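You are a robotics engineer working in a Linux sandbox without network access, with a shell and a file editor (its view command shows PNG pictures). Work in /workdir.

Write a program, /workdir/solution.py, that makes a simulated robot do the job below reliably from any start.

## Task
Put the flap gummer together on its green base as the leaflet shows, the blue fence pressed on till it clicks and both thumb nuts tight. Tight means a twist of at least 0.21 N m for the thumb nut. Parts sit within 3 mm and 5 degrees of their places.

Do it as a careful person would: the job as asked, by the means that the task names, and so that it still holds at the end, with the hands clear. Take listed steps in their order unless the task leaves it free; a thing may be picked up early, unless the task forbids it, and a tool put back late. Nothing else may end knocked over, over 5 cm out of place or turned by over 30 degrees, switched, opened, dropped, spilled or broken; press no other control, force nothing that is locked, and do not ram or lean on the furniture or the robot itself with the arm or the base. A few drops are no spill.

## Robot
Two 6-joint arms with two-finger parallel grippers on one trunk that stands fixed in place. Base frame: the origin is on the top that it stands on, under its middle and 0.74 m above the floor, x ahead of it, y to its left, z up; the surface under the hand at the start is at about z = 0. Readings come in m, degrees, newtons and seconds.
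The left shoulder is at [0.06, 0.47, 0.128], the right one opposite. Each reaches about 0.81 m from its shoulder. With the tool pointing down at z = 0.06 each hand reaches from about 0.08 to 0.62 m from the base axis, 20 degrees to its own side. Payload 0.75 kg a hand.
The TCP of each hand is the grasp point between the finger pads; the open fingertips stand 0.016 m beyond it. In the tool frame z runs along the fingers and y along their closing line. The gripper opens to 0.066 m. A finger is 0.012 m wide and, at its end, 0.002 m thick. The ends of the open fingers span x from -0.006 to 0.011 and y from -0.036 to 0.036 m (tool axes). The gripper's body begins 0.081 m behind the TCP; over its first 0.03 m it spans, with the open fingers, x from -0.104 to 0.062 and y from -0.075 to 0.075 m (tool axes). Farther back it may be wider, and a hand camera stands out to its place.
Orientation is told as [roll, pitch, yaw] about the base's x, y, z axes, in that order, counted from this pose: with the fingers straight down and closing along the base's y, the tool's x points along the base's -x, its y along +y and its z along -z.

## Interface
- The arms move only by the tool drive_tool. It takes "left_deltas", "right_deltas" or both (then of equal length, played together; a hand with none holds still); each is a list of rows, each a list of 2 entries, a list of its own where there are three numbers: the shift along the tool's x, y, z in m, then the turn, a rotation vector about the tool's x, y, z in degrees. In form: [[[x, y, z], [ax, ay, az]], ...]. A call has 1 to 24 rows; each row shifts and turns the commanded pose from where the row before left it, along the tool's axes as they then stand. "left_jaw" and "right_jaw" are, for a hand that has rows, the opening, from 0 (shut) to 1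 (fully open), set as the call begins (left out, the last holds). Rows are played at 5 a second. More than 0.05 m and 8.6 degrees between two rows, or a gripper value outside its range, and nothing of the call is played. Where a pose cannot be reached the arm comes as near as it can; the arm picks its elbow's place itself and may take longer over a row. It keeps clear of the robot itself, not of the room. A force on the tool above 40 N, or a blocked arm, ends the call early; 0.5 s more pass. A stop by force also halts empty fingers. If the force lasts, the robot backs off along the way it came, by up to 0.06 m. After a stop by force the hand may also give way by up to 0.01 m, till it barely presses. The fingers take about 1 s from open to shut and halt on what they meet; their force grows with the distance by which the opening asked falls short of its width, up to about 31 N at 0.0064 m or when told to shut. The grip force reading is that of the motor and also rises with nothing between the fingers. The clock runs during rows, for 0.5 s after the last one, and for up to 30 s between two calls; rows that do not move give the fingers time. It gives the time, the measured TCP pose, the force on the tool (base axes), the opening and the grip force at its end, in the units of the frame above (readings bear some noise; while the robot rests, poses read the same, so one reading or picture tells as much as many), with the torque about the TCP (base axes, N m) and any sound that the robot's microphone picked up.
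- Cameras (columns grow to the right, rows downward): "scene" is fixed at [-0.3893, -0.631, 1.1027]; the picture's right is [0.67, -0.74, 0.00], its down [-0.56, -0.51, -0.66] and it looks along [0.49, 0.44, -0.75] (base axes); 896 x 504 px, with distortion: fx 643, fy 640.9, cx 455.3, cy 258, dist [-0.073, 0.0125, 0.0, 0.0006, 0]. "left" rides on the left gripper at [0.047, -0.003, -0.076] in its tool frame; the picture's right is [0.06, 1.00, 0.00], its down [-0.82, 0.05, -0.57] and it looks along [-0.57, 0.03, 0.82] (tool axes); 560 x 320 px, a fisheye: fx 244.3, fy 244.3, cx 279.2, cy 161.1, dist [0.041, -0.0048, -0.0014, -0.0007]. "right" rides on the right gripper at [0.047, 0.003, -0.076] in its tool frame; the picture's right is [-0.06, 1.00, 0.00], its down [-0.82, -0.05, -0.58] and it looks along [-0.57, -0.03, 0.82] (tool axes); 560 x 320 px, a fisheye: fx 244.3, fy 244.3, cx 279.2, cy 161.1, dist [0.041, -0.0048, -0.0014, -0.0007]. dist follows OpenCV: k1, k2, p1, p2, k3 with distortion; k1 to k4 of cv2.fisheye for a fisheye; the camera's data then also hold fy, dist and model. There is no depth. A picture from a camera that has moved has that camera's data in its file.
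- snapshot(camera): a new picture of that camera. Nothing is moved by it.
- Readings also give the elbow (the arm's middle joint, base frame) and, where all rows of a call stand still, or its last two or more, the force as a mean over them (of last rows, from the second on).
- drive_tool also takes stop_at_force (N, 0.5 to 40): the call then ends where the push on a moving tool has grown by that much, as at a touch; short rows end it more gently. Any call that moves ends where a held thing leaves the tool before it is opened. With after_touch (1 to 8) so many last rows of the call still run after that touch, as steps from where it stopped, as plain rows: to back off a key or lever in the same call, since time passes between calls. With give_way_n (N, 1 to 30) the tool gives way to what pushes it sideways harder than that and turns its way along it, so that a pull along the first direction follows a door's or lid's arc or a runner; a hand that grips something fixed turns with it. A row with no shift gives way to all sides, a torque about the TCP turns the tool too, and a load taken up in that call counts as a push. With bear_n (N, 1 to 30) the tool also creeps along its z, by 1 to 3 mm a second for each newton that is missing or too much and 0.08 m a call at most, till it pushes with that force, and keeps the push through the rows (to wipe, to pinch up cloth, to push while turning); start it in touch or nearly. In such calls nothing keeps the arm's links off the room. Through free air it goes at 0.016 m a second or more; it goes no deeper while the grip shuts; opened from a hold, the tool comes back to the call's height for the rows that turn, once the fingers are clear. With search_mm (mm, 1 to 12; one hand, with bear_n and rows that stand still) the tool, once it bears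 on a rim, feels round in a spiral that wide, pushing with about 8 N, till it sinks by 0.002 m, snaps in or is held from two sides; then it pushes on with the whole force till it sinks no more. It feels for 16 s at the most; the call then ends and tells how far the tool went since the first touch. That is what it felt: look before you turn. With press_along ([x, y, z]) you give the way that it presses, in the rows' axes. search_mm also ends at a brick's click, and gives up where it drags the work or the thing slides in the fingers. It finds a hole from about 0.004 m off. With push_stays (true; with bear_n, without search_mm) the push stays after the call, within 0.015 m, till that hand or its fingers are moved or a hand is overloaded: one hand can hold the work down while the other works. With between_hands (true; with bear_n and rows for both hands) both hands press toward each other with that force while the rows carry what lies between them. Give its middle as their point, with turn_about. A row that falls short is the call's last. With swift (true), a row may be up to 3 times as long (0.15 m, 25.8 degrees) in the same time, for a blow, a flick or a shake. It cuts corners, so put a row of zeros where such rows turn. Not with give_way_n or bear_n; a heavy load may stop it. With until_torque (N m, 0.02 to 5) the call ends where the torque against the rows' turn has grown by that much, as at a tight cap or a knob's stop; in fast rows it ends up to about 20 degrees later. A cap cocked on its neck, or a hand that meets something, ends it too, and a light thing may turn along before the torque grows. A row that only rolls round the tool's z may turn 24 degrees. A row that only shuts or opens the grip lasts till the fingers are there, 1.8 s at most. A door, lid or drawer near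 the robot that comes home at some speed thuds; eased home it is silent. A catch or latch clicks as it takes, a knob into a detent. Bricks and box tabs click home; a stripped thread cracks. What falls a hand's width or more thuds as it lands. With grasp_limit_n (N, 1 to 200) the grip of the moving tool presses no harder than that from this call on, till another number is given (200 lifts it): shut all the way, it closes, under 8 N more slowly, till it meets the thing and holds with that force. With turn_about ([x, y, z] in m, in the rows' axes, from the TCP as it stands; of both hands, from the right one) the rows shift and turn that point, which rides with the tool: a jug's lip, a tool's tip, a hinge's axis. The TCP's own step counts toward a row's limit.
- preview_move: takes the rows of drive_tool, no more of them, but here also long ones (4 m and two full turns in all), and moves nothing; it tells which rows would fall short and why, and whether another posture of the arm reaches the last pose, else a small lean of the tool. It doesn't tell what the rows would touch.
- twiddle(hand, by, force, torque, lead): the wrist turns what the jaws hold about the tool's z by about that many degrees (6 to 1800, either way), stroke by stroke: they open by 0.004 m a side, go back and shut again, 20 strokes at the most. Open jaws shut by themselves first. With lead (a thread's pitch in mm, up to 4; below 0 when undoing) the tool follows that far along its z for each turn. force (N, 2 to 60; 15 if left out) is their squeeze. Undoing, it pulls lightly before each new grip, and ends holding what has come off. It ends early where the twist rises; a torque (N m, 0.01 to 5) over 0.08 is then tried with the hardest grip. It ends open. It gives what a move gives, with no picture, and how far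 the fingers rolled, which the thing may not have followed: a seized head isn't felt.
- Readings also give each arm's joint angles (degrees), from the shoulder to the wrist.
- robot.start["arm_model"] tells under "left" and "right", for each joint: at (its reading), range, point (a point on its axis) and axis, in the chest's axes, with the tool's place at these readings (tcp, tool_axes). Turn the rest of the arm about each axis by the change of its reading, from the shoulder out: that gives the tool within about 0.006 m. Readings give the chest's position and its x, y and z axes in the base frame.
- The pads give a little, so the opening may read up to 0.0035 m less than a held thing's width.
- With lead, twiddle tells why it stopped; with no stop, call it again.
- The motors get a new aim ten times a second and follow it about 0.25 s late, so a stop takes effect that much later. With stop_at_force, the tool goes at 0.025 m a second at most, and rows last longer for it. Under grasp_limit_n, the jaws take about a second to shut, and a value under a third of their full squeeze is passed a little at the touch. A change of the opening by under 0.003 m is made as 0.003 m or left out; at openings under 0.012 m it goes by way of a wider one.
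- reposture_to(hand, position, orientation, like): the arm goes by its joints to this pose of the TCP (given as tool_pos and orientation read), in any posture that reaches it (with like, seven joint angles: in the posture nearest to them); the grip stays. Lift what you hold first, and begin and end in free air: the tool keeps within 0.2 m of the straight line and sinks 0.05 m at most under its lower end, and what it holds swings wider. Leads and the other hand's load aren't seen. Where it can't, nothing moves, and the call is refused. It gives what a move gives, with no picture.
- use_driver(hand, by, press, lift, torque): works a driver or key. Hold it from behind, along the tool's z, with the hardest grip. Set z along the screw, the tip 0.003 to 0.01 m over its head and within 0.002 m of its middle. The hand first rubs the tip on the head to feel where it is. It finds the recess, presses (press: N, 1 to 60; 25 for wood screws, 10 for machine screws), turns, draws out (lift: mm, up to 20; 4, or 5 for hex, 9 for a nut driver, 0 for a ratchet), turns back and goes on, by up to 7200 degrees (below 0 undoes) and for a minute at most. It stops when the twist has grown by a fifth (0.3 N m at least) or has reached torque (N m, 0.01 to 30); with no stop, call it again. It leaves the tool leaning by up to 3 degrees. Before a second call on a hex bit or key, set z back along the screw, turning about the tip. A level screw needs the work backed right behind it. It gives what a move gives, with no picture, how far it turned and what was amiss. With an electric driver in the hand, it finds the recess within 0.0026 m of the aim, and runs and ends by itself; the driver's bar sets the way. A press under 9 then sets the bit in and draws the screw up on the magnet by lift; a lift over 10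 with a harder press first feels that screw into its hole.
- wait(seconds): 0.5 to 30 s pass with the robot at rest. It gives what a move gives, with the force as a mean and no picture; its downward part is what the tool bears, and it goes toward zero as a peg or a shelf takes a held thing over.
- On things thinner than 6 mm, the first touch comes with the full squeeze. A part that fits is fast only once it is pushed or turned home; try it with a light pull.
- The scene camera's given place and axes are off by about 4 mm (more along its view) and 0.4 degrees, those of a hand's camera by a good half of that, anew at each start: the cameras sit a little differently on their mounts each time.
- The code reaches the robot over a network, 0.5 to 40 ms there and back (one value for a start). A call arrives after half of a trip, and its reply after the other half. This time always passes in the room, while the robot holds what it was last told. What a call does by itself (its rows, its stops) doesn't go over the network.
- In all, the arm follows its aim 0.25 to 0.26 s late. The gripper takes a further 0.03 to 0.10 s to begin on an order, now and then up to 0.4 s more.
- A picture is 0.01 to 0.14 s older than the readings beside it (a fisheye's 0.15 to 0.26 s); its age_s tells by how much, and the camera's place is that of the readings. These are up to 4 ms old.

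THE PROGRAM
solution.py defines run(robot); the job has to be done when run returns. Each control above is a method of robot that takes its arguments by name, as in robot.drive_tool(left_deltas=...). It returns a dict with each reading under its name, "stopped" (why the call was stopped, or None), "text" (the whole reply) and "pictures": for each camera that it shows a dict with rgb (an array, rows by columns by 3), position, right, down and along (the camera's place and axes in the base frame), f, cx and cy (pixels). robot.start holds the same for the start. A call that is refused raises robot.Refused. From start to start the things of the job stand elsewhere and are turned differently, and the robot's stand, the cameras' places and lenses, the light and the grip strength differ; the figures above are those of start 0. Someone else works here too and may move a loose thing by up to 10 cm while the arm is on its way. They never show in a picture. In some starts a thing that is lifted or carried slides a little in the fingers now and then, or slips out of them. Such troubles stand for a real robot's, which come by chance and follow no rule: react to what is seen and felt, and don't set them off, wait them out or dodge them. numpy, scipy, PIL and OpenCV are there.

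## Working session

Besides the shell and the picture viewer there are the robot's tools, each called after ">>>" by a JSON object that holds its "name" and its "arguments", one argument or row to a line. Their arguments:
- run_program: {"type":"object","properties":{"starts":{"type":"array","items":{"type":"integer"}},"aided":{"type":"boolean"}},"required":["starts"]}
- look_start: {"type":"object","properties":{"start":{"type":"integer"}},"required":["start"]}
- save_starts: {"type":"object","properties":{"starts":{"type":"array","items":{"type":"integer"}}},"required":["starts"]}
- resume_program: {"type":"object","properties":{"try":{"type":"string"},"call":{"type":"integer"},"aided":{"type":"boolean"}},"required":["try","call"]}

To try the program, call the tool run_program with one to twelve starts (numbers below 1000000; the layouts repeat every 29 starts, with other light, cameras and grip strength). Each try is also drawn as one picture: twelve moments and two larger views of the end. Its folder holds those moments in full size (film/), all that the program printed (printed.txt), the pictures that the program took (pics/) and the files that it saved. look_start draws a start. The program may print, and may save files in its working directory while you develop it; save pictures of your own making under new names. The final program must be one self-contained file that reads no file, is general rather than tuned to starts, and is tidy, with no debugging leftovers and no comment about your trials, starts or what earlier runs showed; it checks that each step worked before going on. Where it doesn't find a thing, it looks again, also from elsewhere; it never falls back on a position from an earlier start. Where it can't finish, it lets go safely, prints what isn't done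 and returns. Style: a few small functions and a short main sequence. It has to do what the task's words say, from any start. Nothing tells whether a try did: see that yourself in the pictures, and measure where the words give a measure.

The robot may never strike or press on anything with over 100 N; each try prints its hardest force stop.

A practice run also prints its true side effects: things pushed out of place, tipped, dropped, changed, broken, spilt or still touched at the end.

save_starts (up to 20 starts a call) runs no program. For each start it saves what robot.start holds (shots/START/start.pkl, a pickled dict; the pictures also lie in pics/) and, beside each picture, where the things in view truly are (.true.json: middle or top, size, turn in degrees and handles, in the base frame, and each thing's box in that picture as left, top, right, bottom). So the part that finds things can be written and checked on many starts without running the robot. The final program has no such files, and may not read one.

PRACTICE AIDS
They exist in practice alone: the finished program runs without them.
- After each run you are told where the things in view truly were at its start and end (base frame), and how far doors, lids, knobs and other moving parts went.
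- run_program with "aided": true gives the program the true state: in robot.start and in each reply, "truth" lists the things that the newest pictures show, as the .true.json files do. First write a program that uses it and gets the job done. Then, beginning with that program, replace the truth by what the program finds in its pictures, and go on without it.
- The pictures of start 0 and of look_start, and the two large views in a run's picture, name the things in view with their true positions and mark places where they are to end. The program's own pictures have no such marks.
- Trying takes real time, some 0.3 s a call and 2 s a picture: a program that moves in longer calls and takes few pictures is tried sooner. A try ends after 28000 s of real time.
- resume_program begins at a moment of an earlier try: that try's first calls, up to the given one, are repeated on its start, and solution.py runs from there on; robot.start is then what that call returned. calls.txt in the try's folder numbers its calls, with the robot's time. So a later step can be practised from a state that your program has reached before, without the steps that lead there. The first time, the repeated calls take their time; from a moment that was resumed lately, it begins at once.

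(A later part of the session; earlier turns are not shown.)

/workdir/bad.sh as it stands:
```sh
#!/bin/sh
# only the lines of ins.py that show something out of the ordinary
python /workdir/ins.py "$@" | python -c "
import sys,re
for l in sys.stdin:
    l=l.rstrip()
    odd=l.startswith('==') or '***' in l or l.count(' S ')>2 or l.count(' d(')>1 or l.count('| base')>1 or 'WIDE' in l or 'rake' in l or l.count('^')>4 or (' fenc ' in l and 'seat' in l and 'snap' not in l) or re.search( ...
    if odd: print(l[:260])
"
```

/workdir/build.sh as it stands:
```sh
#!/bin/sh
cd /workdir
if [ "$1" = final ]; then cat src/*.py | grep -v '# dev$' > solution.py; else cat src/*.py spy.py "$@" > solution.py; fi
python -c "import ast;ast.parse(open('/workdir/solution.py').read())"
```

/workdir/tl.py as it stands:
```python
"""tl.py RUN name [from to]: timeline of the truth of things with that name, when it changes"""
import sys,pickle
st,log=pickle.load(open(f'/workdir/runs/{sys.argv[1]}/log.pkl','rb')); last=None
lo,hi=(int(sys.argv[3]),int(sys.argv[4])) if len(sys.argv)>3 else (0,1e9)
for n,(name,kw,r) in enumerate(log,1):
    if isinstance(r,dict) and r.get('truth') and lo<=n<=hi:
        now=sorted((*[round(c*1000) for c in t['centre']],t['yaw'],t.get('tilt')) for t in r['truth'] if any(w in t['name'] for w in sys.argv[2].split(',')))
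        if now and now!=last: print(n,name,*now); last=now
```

>>> {"name": "resume_program", "arguments": {
  "try": "034_start47",
  "call": 301,
  "aided": true
}}

```text
start 47: the program ran to its end; ended at 507 s after 62 calls; force stops 0; side effects: none; picture: runs/036_start47/film.png
truly, at the start (base frame, m): paste pan middle [0.356, 0.27, 0.011], turned -79.0 degrees; bearing block middle [0.214, -0.301, 0.018], turned 114.0 degrees; bearing block middle [0.099, -0.165, 0.018], turned -150.0 degrees; bearing block middle [0.384, 0.001, 0.018], turned -136.0 degrees; bearing block middle [0.413, -0.143, 0.018], turned 0.0 degrees; gumming roller middle [0.307, 0.435, 0.019], turned -159.0 degrees; rubber roller middle [0.13, 0.098, 0.018], turned -21.0 degrees; feed board middle [0.556, 0.343, 0.01], turned -98.0 degrees; delivery board middle [0.447, 0.375, 0.005], turned -88.0 degrees; bearing cap middle [0.343, -0.174, 0.008], turned -143.0 degrees; bearing cap middle [0.337, -0.295, 0.008], turned -131.0 degrees; tie bar middle [0.446, 0.178, 0.005], turned -94.0 degrees; paper fence middle [0.17, -0.148, 0.008], turned 46.0 degrees; thumb nut middle [0.121, -0.005, 0.008], turned 122.0 degrees; thumb nut middle [-0.019, -0.187, 0.008], turned 138.0 degrees; roller rest middle [0.232, 0.285, 0.018], turned -90.0 degrees
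truly, at the end (base frame, m): paste pan middle [0.262, 0.0, 0.023], turned -90.0 degrees; bearing block middle [0.262, -0.072, 0.03], turned -90.0 degrees; bearing block middle [0.099, -0.165, 0.018], turned -150.0 degrees; bearing block middle [0.262, 0.072, 0.03], turned -90.0 degrees; bearing block middle [0.413, -0.143, 0.018], turned 0.0 degrees; gumming roller middle [0.262, -0.009, 0.044], turned -90.0 degrees; rubber roller middle [0.175, 0.137, 0.018], turned 21.0 degrees; feed board middle [0.202, -0.001, 0.062], turned -90.0 degrees; delivery board middle [0.322, 0.0, 0.057], turned -90.0 degrees; bearing cap middle [0.343, -0.174, 0.008], turned -143.0 degrees; bearing cap middle [0.337, -0.295, 0.008], turned -131.0 degrees; tie bar middle [0.446, 0.178, 0.005], turned -94.0 degrees; paper fence middle [0.202, 0.057, 0.07], turned -90.0 degrees; thumb nut middle [0.121, -0.005, 0.008], turned 122.0 degrees; thumb nut middle [-0.019, -0.187, 0.008], turned 138.0 degrees; letter g block middle [0.327, -0.425, 0.012], turned -83.0 degrees
 28.2 | -0.0 0.2 -0.3]
 345    held 0.80 112 [1.0 0.1 -1.4 | 0.0 0.4 -0.1]
 345    base 0.72 650 [-0.1 0.6 0.0 | -0.1 -0.1 -0.0]
 345   over entry [0.7 0.2 5.2 | 0.3 0.2 0.0]
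 345       trim [ 0.    0.    0.   -0.2  -0.14  0.11] [-0.5 -0.8  0.  -0. ]
 346       trim [ 0.    0.    0.   -0.01  0.21  0.04] [-0.4  0.7  0.1 -0.1]
 347   dipped [-0.2 0.0 -5.7 | 1.2 0.8 0.1] F [-0.7, 2.9, 0.9] 
 348    pushed 0 [-0.0 -0.2 0.6 | 0.1 -0.2 -0.1] F [2.4, -5.9, 0.9] 
 349    pushed 2 [0.4 -0.3 -1.3 | -0.1 -0.2 -0.1] F [0.4, 0.1, 2.0] 
 350    pushed 5 [0.2 -0.5 -1.7 | -0.1 0.1 0.1] F [0.1, 0.1, 6.0] 
 351    pushed 8 [0.1 -0.4 -2.2 | -0.1 -0.1 -0.0] F [0.8, 1.0, 9.8] 
 352 !! drive_tool F [-0.1, 3.1, 12.3] {'heard': 'snap'}
 352    pushed 10 [0.5 -0.1 -3.0 | -0.2 0.1 -0.0] F [-0.1, 3.1, 12.3] {'heard': 'snap'}
 355    opened [-0.2 -0.4 -0.1 | 0.1 -0.1 0.0] 0.2
 358    base 0.73 766 [0.2 0.6 0.2 | -0.1 -0.4 0.2]
 358   check base 0.73 part 0.91 0.89 121 [0.5 -0.3 0.1 | 0.1 0.1 -0.3]
                                                                                                                                                                                                                                                                                                                                                                                                                                                                                                                                                                                                                                                                                                                                                                                                                                                                                                                                                                                                                                                                                                                                                                                                                                                                                                                                                                                                                                                                                                                                                            cpu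 9 calls 62
```

```bash
cd /workdir && ./build.sh
```

```text
(no output)
```

>>> {"name": "run_program", "arguments": {
  "starts": [60,58,59,62,64,65,67,69],
  "aided": true
}}

```text
start 60: the program ran to its end; ended at 1191 s after 776 calls; force stops 0; side effects: none; picture: runs/037_start60/film.png
truly, at the start (base frame, m): paste pan middle [0.418, 0.527, 0.011], turned 76.0 degrees; bearing block middle [0.1, 0.014, 0.018], turned -91.0 degrees; bearing block middle [0.15, 0.229, 0.018], turned 144.0 degrees; bearing block middle [0.168, -0.04, 0.018], turned -118.0 degrees; bearing block middle [0.412, -0.092, 0.018], turned 88.0 degrees; gumming roller middle [0.65, 0.426, 0.019], turned 49.0 degrees; rubber roller middle [0.263, 0.367, 0.018], turned -153.0 degrees; feed board middle [0.343, 0.667, 0.01], turned 22.0 degrees; delivery board middle [0.517, 0.565, 0.005], turned -96.0 degrees; bearing cap middle [0.484, -0.065, 0.008], turned -18.0 degrees; bearing cap middle [0.257, -0.007, 0.008], turned -99.0 degrees; tie bar middle [0.449, 0.299, 0.005], turned -107.0 degrees; paper fence middle [0.236, 0.072, 0.008], turned 4.0 degrees; thumb nut middle [0.154, 0.088, 0.008], turned -11.0 degrees; thumb nut middle [0.454, 0.067, 0.008], turned -129.0 degrees; roller rest middle [0.282, 0.485, 0.018], turned -90.0 degrees
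truly, at the end (base frame, m): paste pan middle [0.312, 0.2, 0.023], turned 90.0 degrees; bearing block middle [0.312, 0.272, 0.067], turned -90.0 degrees; bearing block middle [0.312, 0.272, 0.03], turned -90.0 degrees; bearing block middle [0.312, 0.128, 0.03], turned 90.0 degrees; bearing block middle [0.313, 0.128, 0.067], turned 90.0 degrees; gumming roller middle [0.312, 0.192, 0.044], turned -90.0 degrees; rubber roller middle [0.313, 0.199, 0.08], turned -90.0 degrees; feed board middle [0.253, 0.199, 0.062], turned -90.0 degrees; delivery board middle [0.372, 0.2, 0.057], turned -90.0 degrees; bearing cap middle [0.313, 0.127, 0.093], turned 90.0 degrees; bearing cap middle [0.313, 0.272, 0.093], turned -90.0 degrees; tie bar middle [0.331, 0.199, 0.106], turned -90.0 degrees; paper fence middle [0.253, 0.257, 0.07], turned -90.0 degrees; thumb nut middle [0.331, 0.272, 0.118], turned 54.0 degrees; thumb nut middle [0.331, 0.128, 0.118], turned 22.0 degrees; letter a block middle [0.383, -0.42, 0.012], turned -88.0 degrees
0.0] aim [-3.5 1.1 0.7 | -0.2 -0.2 0.0]
 744 !! drive_tool F [2.0, -1.8, 2.2] {'stopped': 'stopped in row 21 (left hand): the torque grew by the amount asked; the commanded pose is now the measured one', 'stopped in row 21 (left hand)': 'the torque grew by the amount asked; the commanded pose is now the measured one'}
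 745   stroke 110.0 -0.04 0.0295 True
 746    opened [0.3 -0.1 -0.0 | -0.0 0.1 0.0] 0.0
 751 MOVE tighten nut left score 0 turn
 756    base 0.72 627 [-0.0 -0.6 -0.2 | 0.1 -0.1 -0.3]
 756    nut 0.76 [-0.2 -0.1 1.3 | 0.0 0.0 0.0] aim [-0.5 1.8 29.3 | 0.1 0.1 0.0]
 758    base 0.66 533 [0.3 0.2 -0.9 | 0.3 -0.3 -0.1]
 758    nut 0.71 [-0.2 -0.3 1.5 | 0.0 0.0 -0.0] aim [-1.1 -0.3 19.7 | 0.1 0.0 0.0]
 760    base 0.63 466 [-0.2 0.4 -0.6 | 0.2 -0.2 -0.0]
 760    nut 0.70 [-0.2 0.0 0.9 | -0.0 0.1 -0.0] aim [-1.0 -0.6 1.7 | 0.1 0.0 0.0]
 769   twists [0.05 0.02 0.16 0.23 0.27 0.35 0.39] idle 0.05 w 0.0295  24.0
 770    opened [-0.7 1.0 0.2 | -0.2 -0.3 0.6] 0.0
                                                                                                                                                                                                                                                                                                                                                                                                                                                                                                                                                                                                                                                                                                                                                                                                                                                                                                                                                                                                                                                                                                                                                                                                                                                                                                                                                                                                                                                                                                                                                            cpu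 107 calls 776

start 58: the program ran to its end; ended at 1331 s after 915 calls; force stops 0; side effects: none; picture: runs/037_start58/film.png
truly, at the start (base frame, m): paste pan middle [0.393, 0.221, 0.011], turned -101.0 degrees; bearing block middle [0.193, -0.211, 0.018], turned -76.0 degrees; bearing block middle [0.434, -0.018, 0.018], turned -172.0 degrees; bearing block middle [0.116, -0.027, 0.018], turned -172.0 degrees; bearing block middle [0.33, -0.198, 0.018], turned 66.0 degrees; gumming roller middle [0.589, 0.28, 0.028], turned -42.0 degrees; rubber roller middle [0.22, 0.276, 0.03], turned -100.0 degrees; feed board middle [0.31, 0.463, 0.01], turned -124.0 degrees; delivery board middle [0.579, 0.281, 0.005], turned -50.0 degrees; bearing cap middle [0.427, -0.218, 0.008], turned 86.0 degrees; bearing cap middle [0.037, -0.179, 0.008], turned -64.0 degrees; tie bar middle [0.498, 0.1, 0.005], turned -96.0 degrees; paper fence middle [0.375, -0.379, 0.008], turned -90.0 degrees; thumb nut middle [0.113, -0.206, 0.008], turned 162.0 degrees; thumb nut middle [0.294, -0.335, 0.008], turned -180.0 degrees; roller rest middle [0.184, 0.282, 0.018], turned -100.0 degrees
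truly, at the end (base frame, m): paste pan middle [0.312, -0.001, 0.023], turned -90.0 degrees; bearing block middle [0.312, 0.072, 0.067], turned -90.0 degrees; bearing block middle [0.312, 0.072, 0.03], turned -90.0 degrees; bearing block middle [0.312, -0.072, 0.067], turned -90.0 degrees; bearing block middle [0.312, -0.073, 0.03], turned -90.0 degrees; gumming roller middle [0.312, -0.009, 0.044], turned -90.0 degrees; rubber roller middle [0.312, 0.0, 0.08], turned -90.0 degrees; feed board middle [0.252, -0.001, 0.062], turned -90.0 degrees; delivery board middle [0.372, -0.001, 0.057], turned -90.0 degrees; bearing cap middle [0.312, 0.072, 0.093], turned -90.0 degrees; bearing cap middle [0.312, -0.072, 0.093], turned -90.0 degrees; tie bar middle [0.331, 0.0, 0.106], turned -90.0 degrees; paper fence middle [0.252, 0.057, 0.07], turned -90.0 degrees; thumb nut middle [0.331, -0.072, 0.118], turned -140.0 degrees; thumb nut middle [0.331, 0.072, 0.118], turned -114.0 degrees; letter g block middle [0.377, -0.425, 0.012], turned -83.0 degrees
.2 | -0.0 0.0 -0.0] aim [1.9 0.7 0.2 | -0.1 0.1 -0.0]
 885 !! drive_tool F [0.3, 0.0, -0.6] {'stopped': 'stopped in row 19 (right hand): the torque grew by the amount asked; the commanded pose is now the measured one', 'stopped in row 19 (right hand)': 'the torque grew by the amount asked; the commanded pose is now the measured one'}
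 886   stroke 90.0 0.13 0.0299 True
 887    opened [0.0 0.0 -0.0 | -0.0 -0.0 0.1] 0.1
 892 MOVE tighten nut right score 0 turn
 897    base 0.77 620 [-1.0 0.2 -0.4 | -0.1 0.0 -0.0]
 897    nut 0.79 [0.2 0.2 0.3 | -0.0 0.0 0.0] aim [-1.5 -0.1 28.9 | 0.1 0.4 0.0]
 899    base 0.81 568 [-1.1 0.4 -0.3 | 0.1 -0.0 0.1]
 899    nut 0.80 [0.1 0.1 -0.1 | -0.0 0.0 0.0] aim [-0.0 0.3 18.8 | 0.0 -0.1 -0.0]
 901    base 0.80 536 [-0.9 0.2 -0.4 | 0.1 -0.0 0.0]
 901    nut 0.78 [0.2 0.5 -0.1 | -0.0 0.0 0.0] aim [0.5 0.1 1.1 | 0.0 -0.2 -0.0]
 907   twists [0.17 0.03 0.2  0.34 0.37] idle 0.06 w 0.0295  26.2
 908    opened [0.3 -0.4 0.9 | 0.1 0.0 0.9] 0.1
                                                                                                                                                                                                                                                                                                                                                                                                                                                                                                                                                                                                                                                                                                                                                                                                                                                                                                                                                                                                                                                                                                                                                                                                                                                                                                                                                                                                                                                                                                                                                            cpu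 130 calls 915

start 59: the program ran to its end; ended at 1192 s after 830 calls; force stops 0; side effects: none; picture: runs/037_start59/film.png
truly, at the start (base frame, m): paste pan middle [0.343, 0.293, 0.011], turned -88.0 degrees; bearing block middle [0.255, -0.076, 0.018], turned -93.0 degrees; bearing block middle [0.408, -0.268, 0.018], turned -42.0 degrees; bearing block middle [0.072, -0.25, 0.018], turned 103.0 degrees; bearing block middle [0.417, 0.179, 0.018], turned 149.0 degrees; gumming roller middle [0.198, 0.361, 0.03], turned -86.0 degrees; rubber roller middle [0.1, 0.219, 0.018], turned 114.0 degrees; feed board middle [0.394, 0.505, 0.01], turned 66.0 degrees; delivery board middle [0.56, 0.491, 0.005], turned -129.0 degrees; bearing cap middle [0.446, 0.055, 0.008], turned 105.0 degrees; bearing cap middle [0.361, -0.107, 0.008], turned 25.0 degrees; tie bar middle [0.466, 0.318, 0.005], turned -121.0 degrees; paper fence middle [0.269, -0.172, 0.008], turned 136.0 degrees; thumb nut middle [0.399, -0.178, 0.008], turned -9.0 degrees; thumb nut middle [0.112, -0.1, 0.008], turned 113.0 degrees; leaflet middle [0.516, -0.52, 0.133], turned -90.0 degrees
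truly, at the end (base frame, m): paste pan middle [0.262, 0.1, 0.023], turned -90.0 degrees; bearing block middle [0.262, 0.173, 0.067], turned 90.0 degrees; bearing block middle [0.262, 0.027, 0.067], turned -90.0 degrees; bearing block middle [0.261, 0.028, 0.03], turned -90.0 degrees; bearing block middle [0.261, 0.172, 0.03], turned 90.0 degrees; gumming roller middle [0.261, 0.091, 0.044], turned -90.0 degrees; rubber roller middle [0.262, 0.099, 0.08], turned 90.0 degrees; feed board middle [0.202, 0.1, 0.062], turned -90.0 degrees; delivery board middle [0.322, 0.099, 0.057], turned -90.0 degrees; bearing cap middle [0.263, 0.173, 0.093], turned -90.0 degrees; bearing cap middle [0.262, 0.027, 0.093], turned -90.0 degrees; tie bar middle [0.281, 0.099, 0.106], turned -90.0 degrees; paper fence middle [0.202, 0.158, 0.07], turned 90.0 degrees; thumb nut middle [0.281, 0.172, 0.118], turned -10.0 degrees; thumb nut middle [0.281, 0.028, 0.118], turned -177.0 degrees; letter f block middle [0.333, -0.39, 0.012], turned -92.0 degrees
0 0.0] aim [-1.8 3.0 1.2 | -0.4 -0.3 0.0]
 798 !! drive_tool F [1.8, -3.2, 5.0] {'stopped': 'stopped in row 20 (left hand): the torque grew by the amount asked; the commanded pose is now the measured one', 'stopped in row 20 (left hand)': 'the torque grew by the amount asked; the commanded pose is now the measured one'}
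 799   stroke 101.0 -0.02 0.03 True
 800    opened [0.3 0.1 0.6 | 0.0 0.1 0.1] 0.0
 805 MOVE tighten nut left score 0 turn
 810    base 0.79 555 [1.2 -1.2 0.1 | -0.2 -0.3 -0.1]
 810    nut 0.79 [-0.4 -0.0 0.6 | 0.0 -0.0 0.0] aim [0.3 1.1 28.3 | 0.0 0.1 0.0]
 812    base 0.71 491 [0.3 -0.3 -0.4 | 0.1 -0.2 -0.1]
 812    nut 0.82 [-0.3 0.5 0.3 | 0.0 -0.0 0.0] aim [-1.8 1.1 20.8 | -0.2 -0.3 0.0]
 814    base 0.68 457 [0.7 -0.2 -0.4 | 0.0 -0.3 -0.1]
 814    nut 0.80 [-0.2 0.3 0.2 | -0.0 -0.0 0.0] aim [0.2 0.1 1.1 | -0.2 -0.1 0.0]
 823   twists [0.2  0.22 0.15 0.08 0.17 0.3  0.32 0.36] idle 0.07 w 0.0292  30.4
 824    opened [0.3 0.0 -0.0 | 0.0 0.1 0.1] 0.1
                                                                                                                                                                                                                                                                                                                                                                                                                                                                                                                                                                                                                                                                                                                                                                                                                                                                                                                                                                                                                                                                                                                                                                                                                                                                                                                                                                                                                                                                                                                                                            cpu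 101 calls 830

start 62: the program ran to its end; ended at 1289 s after 901 calls; force stops 0; side effects: none; picture: runs/037_start62/film.png
truly, at the start (base frame, m): paste pan middle [0.168, 0.155, 0.011], turned -122.0 degrees; bearing block middle [0.159, 0.03, 0.018], turned -80.0 degrees; bearing block middle [0.423, -0.237, 0.018], turned -36.0 degrees; bearing block middle [0.158, -0.244, 0.018], turned -114.0 degrees; bearing block middle [0.326, -0.251, 0.018], turned 12.0 degrees; gumming roller middle [0.341, 0.366, 0.023], turned 3.0 degrees; rubber roller middle [0.296, 0.23, 0.018], turned -164.0 degrees; feed board middle [0.144, 0.307, 0.01], turned -94.0 degrees; delivery board middle [0.498, 0.371, 0.005], turned 92.0 degrees; bearing cap middle [0.48, 0.138, 0.008], turned -162.0 degrees; bearing cap middle [0.584, -0.194, 0.008], turned 55.0 degrees; tie bar middle [0.423, 0.059, 0.005], turned 97.0 degrees; paper fence middle [0.267, -0.233, 0.008], turned -32.0 degrees; thumb nut middle [0.085, -0.23, 0.008], turned -149.0 degrees; thumb nut middle [0.471, -0.116, 0.008], turned 63.0 degrees; roller rest middle [0.282, 0.335, 0.018], turned -90.0 degrees
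truly, at the end (base frame, m): paste pan middle [0.312, 0.05, 0.023], turned -90.0 degrees; bearing block middle [0.313, 0.122, 0.03], turned 90.0 degrees; bearing block middle [0.313, -0.022, 0.03], turned 90.0 degrees; bearing block middle [0.312, -0.022, 0.068], turned 90.0 degrees; bearing block middle [0.312, 0.122, 0.067], turned -90.0 degrees; gumming roller middle [0.312, 0.04, 0.043], turned -90.0 degrees; rubber roller middle [0.312, 0.049, 0.081], turned -90.0 degrees; feed board middle [0.252, 0.051, 0.062], turned -90.0 degrees; delivery board middle [0.373, 0.05, 0.057], turned 90.0 degrees; bearing cap middle [0.312, 0.122, 0.093], turned 90.0 degrees; bearing cap middle [0.312, -0.022, 0.095], turned 90.0 degrees; tie bar middle [0.331, 0.05, 0.107], turned -90.0 degrees; paper fence middle [0.253, 0.109, 0.07], turned 90.0 degrees; thumb nut middle [0.331, -0.022, 0.12], turned 27.0 degrees; thumb nut middle [0.331, 0.122, 0.119], turned 20.0 degrees; letter g block middle [0.377, -0.375, 0.012], turned -83.0 degrees
 1.1 | 0.2 0.1 0.0]
 867 !! drive_tool F [-0.3, -0.7, 0.8] {'stopped': 'stopped in row 3 (right hand): the torque grew by the amount asked; the commanded pose is now the measured one', 'stopped in row 3 (right hand)': 'the torque grew by the amount asked; the commanded pose is now the measured one'}
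 868   stroke -122.0 0.02 0.0292 True
 869    opened [0.0 -0.0 0.0 | -0.0 -0.0 0.0] 0.1
 873 MOVE tighten nut right score 0 turn
 878    base 0.72 596 [-0.5 -3.1 -0.1 | -0.2 0.1 -0.7]
 878    nut 0.84 [0.1 0.7 1.8 | -0.1 0.0 0.0] aim [-3.5 -1.3 28.3 | 0.4 0.3 0.0]
 880    base 0.73 511 [0.9 -0.1 0.6 | 0.3 -0.3 -0.1]
 880    nut 0.83 [-0.2 0.6 0.9 | -0.0 -0.0 0.0] aim [2.4 -0.3 19.8 | -0.1 -0.1 0.0]
 882    base 0.73 471 [0.5 -0.5 0.5 | 0.2 -0.2 -0.1]
 882    nut 0.74 [-0.4 0.4 0.4 | 0.0 -0.0 0.0] aim [-1.2 0.3 0.1 | -0.1 -0.0 0.0]
 894   twists [0.19 0.19 0.29 0.29 0.28 0.26 0.22 0.   0.27 0.32 0.35] idle 0.07 w 0.0292  32.6
 895    opened [0.4 0.9 0.8 | -0.3 0.1 1.0] 0.0
                                                                                                                                                                                                                                                                                                                                                                                                                                                                                                                                                                                                                                                                                                                                                                                                                                                                                                                                                                                                                                                                                                                                                                                                                                                                                                                                                                                                                                                                                                                                                            cpu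 129 calls 901

start 64: the program ran to its end; ended at 1254 s after 878 calls; force stops 0; side effects: none; picture: runs/037_start64/film.png
truly, at the start (base frame, m): paste pan middle [0.466, 0.201, 0.011], turned 39.0 degrees; bearing block middle [0.244, 0.216, 0.018], turned -85.0 degrees; bearing block middle [0.136, -0.049, 0.018], turned 79.0 degrees; bearing block middle [0.099, 0.026, 0.018], turned 13.0 degrees; bearing block middle [0.409, -0.224, 0.018], turned -174.0 degrees; gumming roller middle [0.077, 0.237, 0.019], turned -57.0 degrees; rubber roller middle [0.483, 0.45, 0.028], turned -103.0 degrees; feed board middle [0.359, 0.525, 0.01], turned -37.0 degrees; delivery board middle [0.494, 0.408, 0.005], turned -92.0 degrees; bearing cap middle [0.477, -0.095, 0.008], turned 124.0 degrees; bearing cap middle [0.354, -0.272, 0.008], turned -147.0 degrees; tie bar middle [0.593, 0.396, 0.005], turned 74.0 degrees; paper fence middle [0.339, -0.172, 0.008], turned 29.0 degrees; thumb nut middle [0.068, -0.186, 0.008], turned 93.0 degrees; thumb nut middle [0.468, 0.026, 0.008], turned -73.0 degrees; roller rest middle [0.282, 0.335, 0.018], turned -90.0 degrees
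truly, at the end (base frame, m): paste pan middle [0.312, 0.05, 0.023], turned 90.0 degrees; bearing block middle [0.311, 0.122, 0.03], turned -90.0 degrees; bearing block middle [0.311, 0.122, 0.067], turned 90.0 degrees; bearing block middle [0.312, -0.023, 0.067], turned -90.0 degrees; bearing block middle [0.312, -0.023, 0.03], turned 90.0 degrees; gumming roller middle [0.311, 0.042, 0.044], turned -90.0 degrees; rubber roller middle [0.312, 0.049, 0.08], turned -90.0 degrees; feed board middle [0.252, 0.049, 0.062], turned -90.0 degrees; delivery board middle [0.372, 0.05, 0.057], turned -90.0 degrees; bearing cap middle [0.313, -0.023, 0.093], turned -90.0 degrees; bearing cap middle [0.313, 0.122, 0.093], turned 90.0 degrees; tie bar middle [0.331, 0.05, 0.106], turned 90.0 degrees; paper fence middle [0.252, 0.107, 0.07], turned -90.0 degrees; thumb nut middle [0.331, -0.022, 0.118], turned -9.0 degrees; thumb nut middle [0.331, 0.122, 0.118], turned -125.0 degrees; letter g block middle [0.377, -0.375, 0.012], turned -83.0 degrees
.4 0.5 0.7 | -0.0 0.0 0.0] aim [-0.6 2.1 0.9 | 0.0 0.1 0.0]
 850 !! drive_tool F [0.3, 0.4, -0.2] {'stopped': 'stopped in row 20 (right hand): the torque grew by the amount asked; the commanded pose is now the measured one', 'stopped in row 20 (right hand)': 'the torque grew by the amount asked; the commanded pose is now the measured one'}
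 851   stroke 97.0 0.0 0.0294 True
 852    opened [-0.4 -1.2 -0.1 | 0.4 -0.1 -0.0] 0.1
 857 MOVE tighten nut right score 0 turn
 862    base 0.81 597 [1.0 -0.3 -0.4 | 0.0 -0.5 -0.1]
 862    nut 0.79 [0.7 0.6 0.7 | -0.0 0.0 0.0] aim [-0.4 1.4 27.1 | 0.2 0.4 0.0]
 864    base 0.80 568 [0.6 -0.4 0.1 | 0.1 -0.6 0.1]
 864    nut 0.72 [0.3 0.5 -0.2 | -0.0 0.0 0.0] aim [-1.1 0.1 18.7 | 0.2 0.0 0.0]
 866    base 0.79 497 [0.3 -0.5 0.2 | 0.1 -0.4 0.1]
 866    nut 0.69 [0.3 0.5 -0.0 | -0.0 0.0 0.0] aim [-0.1 -0.2 1.2 | 0.0 0.0 0.0]
 871   twists [0.22 0.28 0.38 0.4 ] idle 0.07 w 0.0294  24.8
 872    opened [-1.3 0.5 -0.4 | -0.2 -0.3 0.7] 0.1
                                                                                                                                                                                                                                                                                                                                                                                                                                                                                                                                                                                                                                                                                                                                                                                                                                                                                                                                                                                                                                                                                                                                                                                                                                                                                                                                                                                                                                                                                                                                                            cpu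 109 calls 878

start 65: the program ran to its end; ended at 1250 s after 867 calls; force stops 0; side effects: none; picture: runs/037_start65/film.png
truly, at the start (base frame, m): paste pan middle [0.421, 0.19, 0.011], turned 169.0 degrees; bearing block middle [0.515, -0.298, 0.018], turned 48.0 degrees; bearing block middle [0.312, -0.108, 0.018], turned -119.0 degrees; bearing block middle [0.211, -0.124, 0.018], turned -78.0 degrees; bearing block middle [0.418, -0.105, 0.018], turned -156.0 degrees; gumming roller middle [0.089, 0.298, 0.019], turned 47.0 degrees; rubber roller middle [0.129, 0.01, 0.018], turned -42.0 degrees; feed board middle [0.279, 0.494, 0.01], turned 11.0 degrees; delivery board middle [0.531, 0.435, 0.005], turned -154.0 degrees; bearing cap middle [0.1, -0.103, 0.008], turned -99.0 degrees; bearing cap middle [0.458, 0.082, 0.008], turned -161.0 degrees; tie bar middle [0.511, 0.176, 0.005], turned -92.0 degrees; paper fence middle [0.367, -0.203, 0.008], turned 39.0 degrees; thumb nut middle [0.418, 0.014, 0.008], turned -143.0 degrees; thumb nut middle [0.471, -0.182, 0.008], turned -12.0 degrees; roller rest middle [0.282, 0.335, 0.018], turned -90.0 degrees
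truly, at the end (base frame, m): paste pan middle [0.313, 0.049, 0.023], turned -90.0 degrees; bearing block middle [0.312, -0.022, 0.067], turned 90.0 degrees; bearing block middle [0.312, -0.022, 0.03], turned 90.0 degrees; bearing block middle [0.312, 0.122, 0.03], turned 90.0 degrees; bearing block middle [0.312, 0.123, 0.067], turned -90.0 degrees; gumming roller middle [0.312, 0.041, 0.044], turned -90.0 degrees; rubber roller middle [0.312, 0.05, 0.08], turned -90.0 degrees; feed board middle [0.253, 0.05, 0.062], turned -90.0 degrees; delivery board middle [0.373, 0.05, 0.057], turned -90.0 degrees; bearing cap middle [0.312, -0.022, 0.093], turned 90.0 degrees; bearing cap middle [0.313, 0.122, 0.093], turned 90.0 degrees; tie bar middle [0.331, 0.05, 0.106], turned -90.0 degrees; paper fence middle [0.253, 0.108, 0.07], turned -90.0 degrees; thumb nut middle [0.331, 0.122, 0.118], turned 98.0 degrees; thumb nut middle [0.331, -0.022, 0.118], turned 51.0 degrees; letter g block middle [0.377, -0.375, 0.012], turned -83.0 degrees
1 -0.1 | 0.0 0.0 -0.0] aim [-0.9 -3.3 -0.8 | 0.3 0.3 0.0]
 836 !! drive_tool F [-0.8, -0.6, -0.1] {'stopped': 'stopped in row 20 (right hand): the torque grew by the amount asked; the commanded pose is now the measured one', 'stopped in row 20 (right hand)': 'the torque grew by the amount asked; the commanded pose is now the measured one'}
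 837   stroke 102.0 -0.01 0.0292 True
 838    opened [0.1 0.1 0.0 | 0.0 0.0 0.0] 0.0
 843 MOVE tighten nut right score 0 turn
 848    base 0.79 652 [0.6 1.2 0.2 | 0.1 -0.5 -0.1]
 848    nut 0.77 [0.3 0.4 -0.5 | -0.0 0.0 0.0] aim [-1.9 -1.9 28.2 | 0.2 0.3 0.0]
 850    base 0.80 582 [0.3 1.2 0.2 | 0.3 -0.5 -0.2]
 850    nut 0.83 [0.4 0.5 -0.2 | -0.0 0.0 0.0] aim [-0.4 0.7 18.5 | 0.1 0.2 0.0]
 852    base 0.79 533 [-0.1 1.4 0.1 | 0.3 -0.3 -0.1]
 852    nut 0.75 [0.4 0.4 -0.4 | 0.0 0.0 0.0] aim [-0.1 0.9 1.6 | -0.0 -0.2 0.0]
 859   twists [0.21 0.25 0.29 0.37 0.4 ] idle 0.06 w 0.0296  26.1
 860    opened [1.9 0.4 0.1 | 0.2 0.2 0.9] 0.0
                                                                                                                                                                                                                                                                                                                                                                                                                                                                                                                                                                                                                                                                                                                                                                                                                                                                                                                                                                                                                                                                                                                                                                                                                                                                                                                                                                                                                                                                                                                                                            cpu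 106 calls 867

start 67: the program ran to its end; ended at 1253 s after 880 calls; force stops 0; side effects: none; picture: runs/037_start67/film.png
truly, at the start (base frame, m): paste pan middle [0.059, 0.133, 0.011], turned 101.0 degrees; bearing block middle [0.485, -0.28, 0.018], turned 91.0 degrees; bearing block middle [0.281, -0.156, 0.018], turned 108.0 degrees; bearing block middle [0.352, -0.225, 0.018], turned -80.0 degrees; bearing block middle [0.456, -0.175, 0.018], turned -106.0 degrees; gumming roller middle [0.4, 0.247, 0.019], turned -5.0 degrees; rubber roller middle [0.404, 0.406, 0.018], turned 108.0 degrees; feed board middle [0.545, 0.42, 0.01], turned 82.0 degrees; delivery board middle [0.514, 0.541, 0.005], turned -173.0 degrees; bearing cap middle [0.461, -0.02, 0.008], turned 0.0 degrees; bearing cap middle [0.285, -0.285, 0.008], turned -61.0 degrees; tie bar middle [0.443, 0.207, 0.005], turned -97.0 degrees; paper fence middle [0.513, -0.12, 0.008], turned -14.0 degrees; thumb nut middle [0.217, -0.101, 0.008], turned -35.0 degrees; thumb nut middle [0.16, -0.169, 0.008], turned -135.0 degrees; roller rest middle [0.282, 0.338, 0.018], turned -89.0 degrees
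truly, at the end (base frame, m): paste pan middle [0.313, 0.049, 0.023], turned -90.0 degrees; bearing block middle [0.312, -0.022, 0.067], turned -90.0 degrees; bearing block middle [0.312, 0.122, 0.067], turned 89.0 degrees; bearing block middle [0.312, -0.021, 0.03], turned -90.0 degrees; bearing block middle [0.311, 0.123, 0.03], turned -90.0 degrees; gumming roller middle [0.312, 0.042, 0.044], turned -90.0 degrees; rubber roller middle [0.312, 0.05, 0.08], turned 90.0 degrees; feed board middle [0.252, 0.05, 0.062], turned -90.0 degrees; delivery board middle [0.371, 0.051, 0.057], turned -90.0 degrees; bearing cap middle [0.313, 0.122, 0.093], turned -90.0 degrees; bearing cap middle [0.313, -0.022, 0.093], turned 90.0 degrees; tie bar middle [0.33, 0.05, 0.106], turned -90.0 degrees; paper fence middle [0.252, 0.108, 0.07], turned -90.0 degrees; thumb nut middle [0.331, 0.122, 0.118], turned 157.0 degrees; thumb nut middle [0.331, -0.022, 0.118], turned 20.0 degrees; letter g block middle [0.377, -0.375, 0.012], turned -83.0 degrees
| 0.0 0.0 -0.0] aim [0.6 -3.3 3.2 | 0.1 0.1 0.0]
 850 !! drive_tool F [1.0, 0.8, 1.2] {'stopped': 'stopped in row 19 (right hand): the torque grew by the amount asked; the commanded pose is now the measured one', 'stopped in row 19 (right hand)': 'the torque grew by the amount asked; the commanded pose is now the measured one'}
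 851   stroke 87.0 0.0 0.0298 True
 852    opened [0.1 -1.0 -0.2 | 0.3 0.0 -0.0] 0.2
 857 MOVE tighten nut right score 0 turn
 862    base 0.87 677 [1.0 0.2 -0.4 | -0.1 -0.2 -0.1]
 862    nut 0.86 [0.7 0.0 0.3 | 0.0 0.0 -0.0] aim [-0.5 -1.8 35.1 | 0.0 -0.2 -0.0]
 864    base 0.78 579 [0.5 0.1 -0.4 | 0.0 -0.2 -0.1]
 864    nut 0.80 [0.6 -0.1 0.1 | 0.0 0.0 -0.0] aim [-1.4 0.8 18.5 | -0.1 0.0 -0.0]
 866    base 0.78 513 [0.5 -0.1 -0.4 | -0.1 -0.3 -0.0]
 866    nut 0.77 [0.7 -0.3 -0.1 | 0.0 0.0 -0.0] aim [-0.1 0.6 3.1 | -0.0 0.0 -0.0]
 873   twists [0.16 0.05 0.23 0.33 0.46] idle 0.05 w 0.0294  27.7
 874    opened [0.5 0.8 -0.3 | -0.1 0.0 1.1] 0.1
                                                                                                                                                                                                                                                                                                                                                                                                                                                                                                                                                                                                                                                                                                                                                                                                                                                                                                                                                                                                                                                                                                                                                                                                                                                                                                                                                                                                                                                                                                                                                            cpu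 112 calls 880

start 69: the program ran to its end; ended at 1351 s after 934 calls; force stops 0; side effects: none; picture: runs/037_start69/film.png
truly, at the start (base frame, m): paste pan middle [0.475, -0.008, 0.011], turned 110.0 degrees; bearing block middle [0.266, -0.128, 0.018], turned 53.0 degrees; bearing block middle [0.121, 0.012, 0.018], turned 69.0 degrees; bearing block middle [0.199, -0.217, 0.018], turned -25.0 degrees; bearing block middle [0.391, -0.159, 0.018], turned -10.0 degrees; gumming roller middle [0.076, 0.273, 0.021], turned -9.0 degrees; rubber roller middle [0.636, 0.36, 0.018], turned 116.0 degrees; feed board middle [0.25, 0.488, 0.01], turned -178.0 degrees; delivery board middle [0.518, 0.352, 0.005], turned -85.0 degrees; bearing cap middle [0.467, 0.115, 0.008], turned -44.0 degrees; bearing cap middle [0.436, -0.217, 0.008], turned 84.0 degrees; tie bar middle [0.383, 0.296, 0.005], turned 109.0 degrees; paper fence middle [0.364, -0.079, 0.008], turned -95.0 degrees; thumb nut middle [0.277, -0.221, 0.008], turned -161.0 degrees; thumb nut middle [0.057, -0.141, 0.008], turned 73.0 degrees; roller rest middle [0.225, 0.279, 0.018], turned -114.0 degrees
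truly, at the end (base frame, m): paste pan middle [0.312, 0.05, 0.026], turned -89.0 degrees; bearing block middle [0.311, -0.022, 0.03], turned -90.0 degrees; bearing block middle [0.312, 0.122, 0.03], turned 90.0 degrees; bearing block middle [0.312, -0.022, 0.067], turned 90.0 degrees; bearing block middle [0.312, 0.122, 0.067], turned -90.0 degrees; gumming roller middle [0.312, 0.041, 0.044], turned -90.0 degrees; rubber roller middle [0.313, 0.05, 0.08], turned 90.0 degrees; feed board middle [0.252, 0.049, 0.062], turned -90.0 degrees; delivery board middle [0.372, 0.05, 0.057], turned -90.0 degrees; bearing cap middle [0.313, 0.122, 0.093], turned 90.0 degrees; bearing cap middle [0.313, -0.022, 0.093], turned 90.0 degrees; tie bar middle [0.331, 0.05, 0.106], turned 90.0 degrees; paper fence middle [0.253, 0.107, 0.07], turned 90.0 degrees; thumb nut middle [0.331, 0.122, 0.118], turned -141.0 degrees; thumb nut middle [0.331, -0.022, 0.118], turned 174.0 degrees; letter f block middle [0.383, -0.44, 0.012], turned -92.0 degrees
 [0.4 0.6 1.4 | -0.0 0.0 -0.0] aim [-1.2 0.5 6.5 | -0.6 -0.6 0.0]
 906 !! drive_tool F [-0.5, 0.2, 0.4] {'stopped': 'stopped in row 20 (right hand): the torque grew by the amount asked; the commanded pose is now the measured one', 'stopped in row 20 (right hand)': 'the torque grew by the amount asked; the commanded pose is now the measured one'}
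 907   stroke 104.0 -0.01 0.0292 True
 908    opened [-0.1 -0.6 -0.1 | 0.1 0.0 0.2] 0.0
 913 MOVE tighten nut right score 0 turn
 918    base 0.81 636 [0.4 -0.0 -0.0 | -0.1 -0.1 0.0]
 918    nut 0.83 [0.4 0.5 1.2 | -0.0 0.0 0.0] aim [-0.2 -1.8 29.8 | 0.0 0.1 0.0]
 920    base 0.83 604 [0.2 0.7 0.4 | 0.2 -0.0 0.0]
 920    nut 0.83 [0.3 0.5 0.8 | -0.0 0.0 0.0] aim [0.5 -1.0 17.5 | -0.1 0.0 -0.0]
 922    base 0.82 531 [0.3 -0.0 -0.0 | 0.2 -0.0 -0.1]
 922    nut 0.74 [0.1 0.4 0.3 | 0.0 0.0 0.0] aim [0.6 0.6 0.1 | 0.1 0.3 0.0]
 926   twists [0.24 0.32 0.4 ] idle 0.03 w 0.0292  32.7
 927    opened [-0.2 0.1 0.5 | -0.0 -0.0 0.6] 0.1
                                                                                                                                                                                                                                                                                                                                                                                                                                                                                                                                                                                                                                                                                                                                                                                                                                                                                                                                                                                                                                                                                                                                                                                                                                                                                                                                                                                                                                                                                                                                                            cpu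 116 calls 934
```

```bash
cd /workdir; ./bad.sh 037 | cut -c1-230; python ins.py 037_start69 | grep -E ' pan | gumm ' | cut -c1-300;  python tl.py 037_start69 'paste pan' | tail -20
```

```text
== 037_start58
549 cap r -11.3 relay v-1.9
   *** cpu 130 calls 915
== 037_start59
89 pan l -2.0 seat
   *** the paste pan is not where it was
   *** cpu 101 calls 830
== 037_start60
218 feed l -0.0 seat ^ ^ d(-0.4,0.3) v-1.2 | base 0.87 part 0.67 0.72 156 [0.7 -0.4 3.6 | 0.4 -4.0 -0.8] | base 0.81 part 0.78 0.74 159 [1.0 -0.1 3.1 | 0.1 -3.1 -0.5]
416 cap l -1.0 seat
   *** the bearing cap is not where it was
   *** cpu 107 calls 776
== 037_start62
93 bar r -16.1 relay v-1.6
   *** cpu 129 calls 901
== 037_start64
381 bloc l -10.6 relay v-2.4
437 rubb l -0.0 seat
   *** the rubber roller is not where it was
   *** cpu 109 calls 878
== 037_start65
271 feed l -0.0 seat ^ ^ d(0.2,-0.0) v-1.7 | base 0.85 part 0.67 0.76 154 [-0.1 -1.1 3.8 | 0.4 -4.2 -0.8] | base 0.82 part 0.97 0.79 191 [-0.7 -0.6 -1.2 | -0.4 -0.2 -0.1]
473 rubb l -1.6 seat
   *** the left arm stopped: stopped in row 7 (left hand): the held thing left the tool; the commanded pose is now th
644 nut r -0.7 seat
   *** the right arm stopped: stopped in row 6 (right hand): the held thing left the tool; the commanded pose is now
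   *** cpu 106 calls 867
== 037_start67
94 pan l -22.8 relay v-2.5
278 feed l -0.0 seat
   *** the feed board is not where it was
   *** cpu 112 calls 880
== 037_start69
118 pan l -2.0 seat <thud>
   *** the left arm stopped: stopped in row 19 (left hand): the held thing left the tool; the commanded pose is now t
243 gumm l -2.1 seat
   *** the left arm does not reach
   *** the right arm stopped: stopped in row 14 (right hand): the held thing left the tool; the commanded pose is now
505 rubb l -0.5 seat
   *** the left arm stopped: stopped in row 7 (left hand): the held thing left the tool; the commanded pose is now th
697 nut r -10.2 relay v1.9
   *** cpu 116 calls 934
96 pan l -9.4 relay v-3.6
118 pan l -2.0 seat <thud>
139 pan l -3.0 seat ^ ^ ^ d(0.1,0.1) v0.6 | base 0.89 part 1.00 0.76 90 [0.6 -0.3 1.6 | 0.1 -1.2 0.5]
243 gumm l -2.1 seat
251 gumm l -6.3 relay v-2.8
274 gumm l -0.0 seat ^ ^ ^ d(-1.5,-0.7) v4.0 S c(0.9,-1.2,-0.9) v-0.8 | base 0.83 part 0.83 0.94 47 [0.6 -0.2 0.1 | -0.1 0.1 -0.1]
109 reposture_to (474, -7, 72, 109.0, 0)
110 drive_tool (428, 472, 71, -148.0, 0)
112 drive_tool (428, 472, 20, -147.0, 0)
113 drive_tool (428, 472, 11, -147.0, 0)
114 drive_tool (431, 473, 11, -147.0, 0)
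129 drive_tool (430, 473, 70, -147.0, 0)
131 reposture_to (429, 473, 70, -147.0, 1)
132 drive_tool (305, 54, 29, -94.0, 7)
133 reposture_to (306, 54, 28, -93.0, 7)
150 drive_tool (306, 55, 88, -93.0, 7)
153 drive_tool (316, 53, 103, -90.0, 6)
154 snapshot (316, 52, 103, -90.0, 6)
155 drive_tool (311, 50, 40, -89.0, 6)
157 drive_tool (311, 50, 32, -90.0, 6)
159 drive_tool (312, 52, 32, -90.0, 6)
160 drive_tool (312, 52, 28, -90.0, 6)
161 drive_tool (312, 52, 27, -89.0, 5)
162 drive_tool (313, 51, 26, -89.0, 4)
163 drive_tool (313, 50, 26, -89.0, 4)
164 drive_tool (312, 50, 26, -89.0, 3)
```

```bash
cd /workdir && awk '$1>=132 && $1<=168' runs/037_start69/printed.txt | cut -c1-200; python show.py 037_start69 145 152 154 165 2>&1 | tail -2; grep -n snapshot runs/037_start69/calls.txt | awk '$0 ~ /^1[3-7][0-9]:/' | tr '\n' ' '
```

```text
 132 !! drive_tool F [0.5, -0.5, 1.5] {'stopped': 'stopped in row 19 (left hand): the held thing left the tool; the commanded pose is now the measured one', 'heard': 'thud', 'stopped in row 19 (left h
 139 MOVE paste pan left score -3.0 seat grip [-24.7 0.0 30.4 | 20.4 0.0 178.8] from [306.1 55.3 11.2 | 0.0 0.0 86.9] to [312.9 51.1 12.0 | 0.0 0.0 90.3]
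 142    follow 0.81 0.76 92 [-0.5 1.3 1.8 | 0.4 -0.5 -0.3]
 144    follow 0.81 0.73 120 [-0.1 0.5 1.5 | 0.4 -1.4 0.1]
 146    follow 0.86 0.72 150 [-3.0 0.2 -0.0 | 0.3 -2.0 -0.1]
 146       trim [ 0.    0.    0.   -1.11 -0.87  0.57] [-0.7 -4.2  1.   0. ]
 147       trim [ 0.    0.    0.    0.04  0.12 -0.08] [-0.2  0.4 -0.1  0. ]
 148    grasp miss [-0.4 -0.6 -1.0 | -0.3 0.6 -0.1]
 149    width 51.5 [0.4 0.0 -1.1 | -0.0 0.7 -0.0]
 151    held 0.80 119 [-0.1 -0.3 -0.7 | 0.0 3.2 -0.5]
 154    held 0.81 121 [0.1 -0.3 -0.5 | 0.0 3.6 -0.5]
 154    base 0.89 272 [-1.7 -2.3 1.2 | -0.0 -0.0 0.3]
 154   over entry [1.7 -3.5 71.6 | 0.1 -0.2 -0.0]
 156    held 0.83 124 [0.3 -0.3 -0.5 | 0.0 3.5 -0.4]
 156    base 0.92 418 [-1.6 1.6 -2.5 | 0.0 0.1 -0.4]
 156   over entry [-2.3 0.5 11.8 | 0.1 -0.0 0.4]
 158    held 0.81 122 [0.4 -0.3 -0.6 | 0.0 3.4 -0.4]
 158    base 0.88 393 [0.5 0.2 -0.4 | 0.1 0.1 -0.1]
 158   over entry [-2.1 1.1 4.1 | 0.0 0.2 -0.0]
 158       trim [ 0.    0.    0.    0.67  0.02 -0.34] [ 1.3 -1.6 -0.2  0. ]
 159       trim [ 0.    0.    0.    0.11 -0.15  0.13] [-0.3 -0.7  0.  -0.2]
 160   dipped [0.1 0.1 -1.3 | -0.2 -0.6 0.1] F [0.3, 0.9, 1.7] 
 161    lowered -1 [-0.8 0.3 2.1 | 0.0 0.1 0.1] F [1.0, -1.8, 6.6] 
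 162    lowered -4 [-1.8 -0.0 0.6 | -0.1 0.6 0.0] F [0.8, -1.2, 8.8] 
 164    opened [0.1 0.1 0.5 | -0.0 -0.1 -0.0] 0.1
 167    base 0.89 485 [-2.7 0.0 -0.5 | 0.3 0.2 0.0]
 167   check base 0.89 part 1.00 0.76 90 [0.6 -0.3 1.6 | 0.1 -1.2 0.5]
 167 MOVE bearing block left score -3.8 seat grip [22.2 0.0 40.7 | 0.0 20.0 0.0] from [121.8 11.4 0.0 | 0.0 0.0 159.1] to [313.2 122.4 12.0 | 0.0 0.0 0.2]
                               ~~^^^^^^^^^^
KeyError: 'camera'
130:130 196.8 s snapshot 139:139 210.3 s snapshot 142:142 220.4 s snapshot 144:144 222.2 s snapshot 146:146 223.6 s snapshot 151:151 228.9 s snapshot 154:154 230.7 s snapshot 156:156 233.7 s snapshot 158:158 235.1 s snapshot 167:167 243.8 s snapshot 170:170 251.5 s snapshot 172:172 253.5 s snapshot 174:174 255.2 s snapshot 178:178 259.5 s snapshot 
```

```bash
cd /workdir && python show.py 037_start69 146 151 158 167
```

```text
(no output)
```

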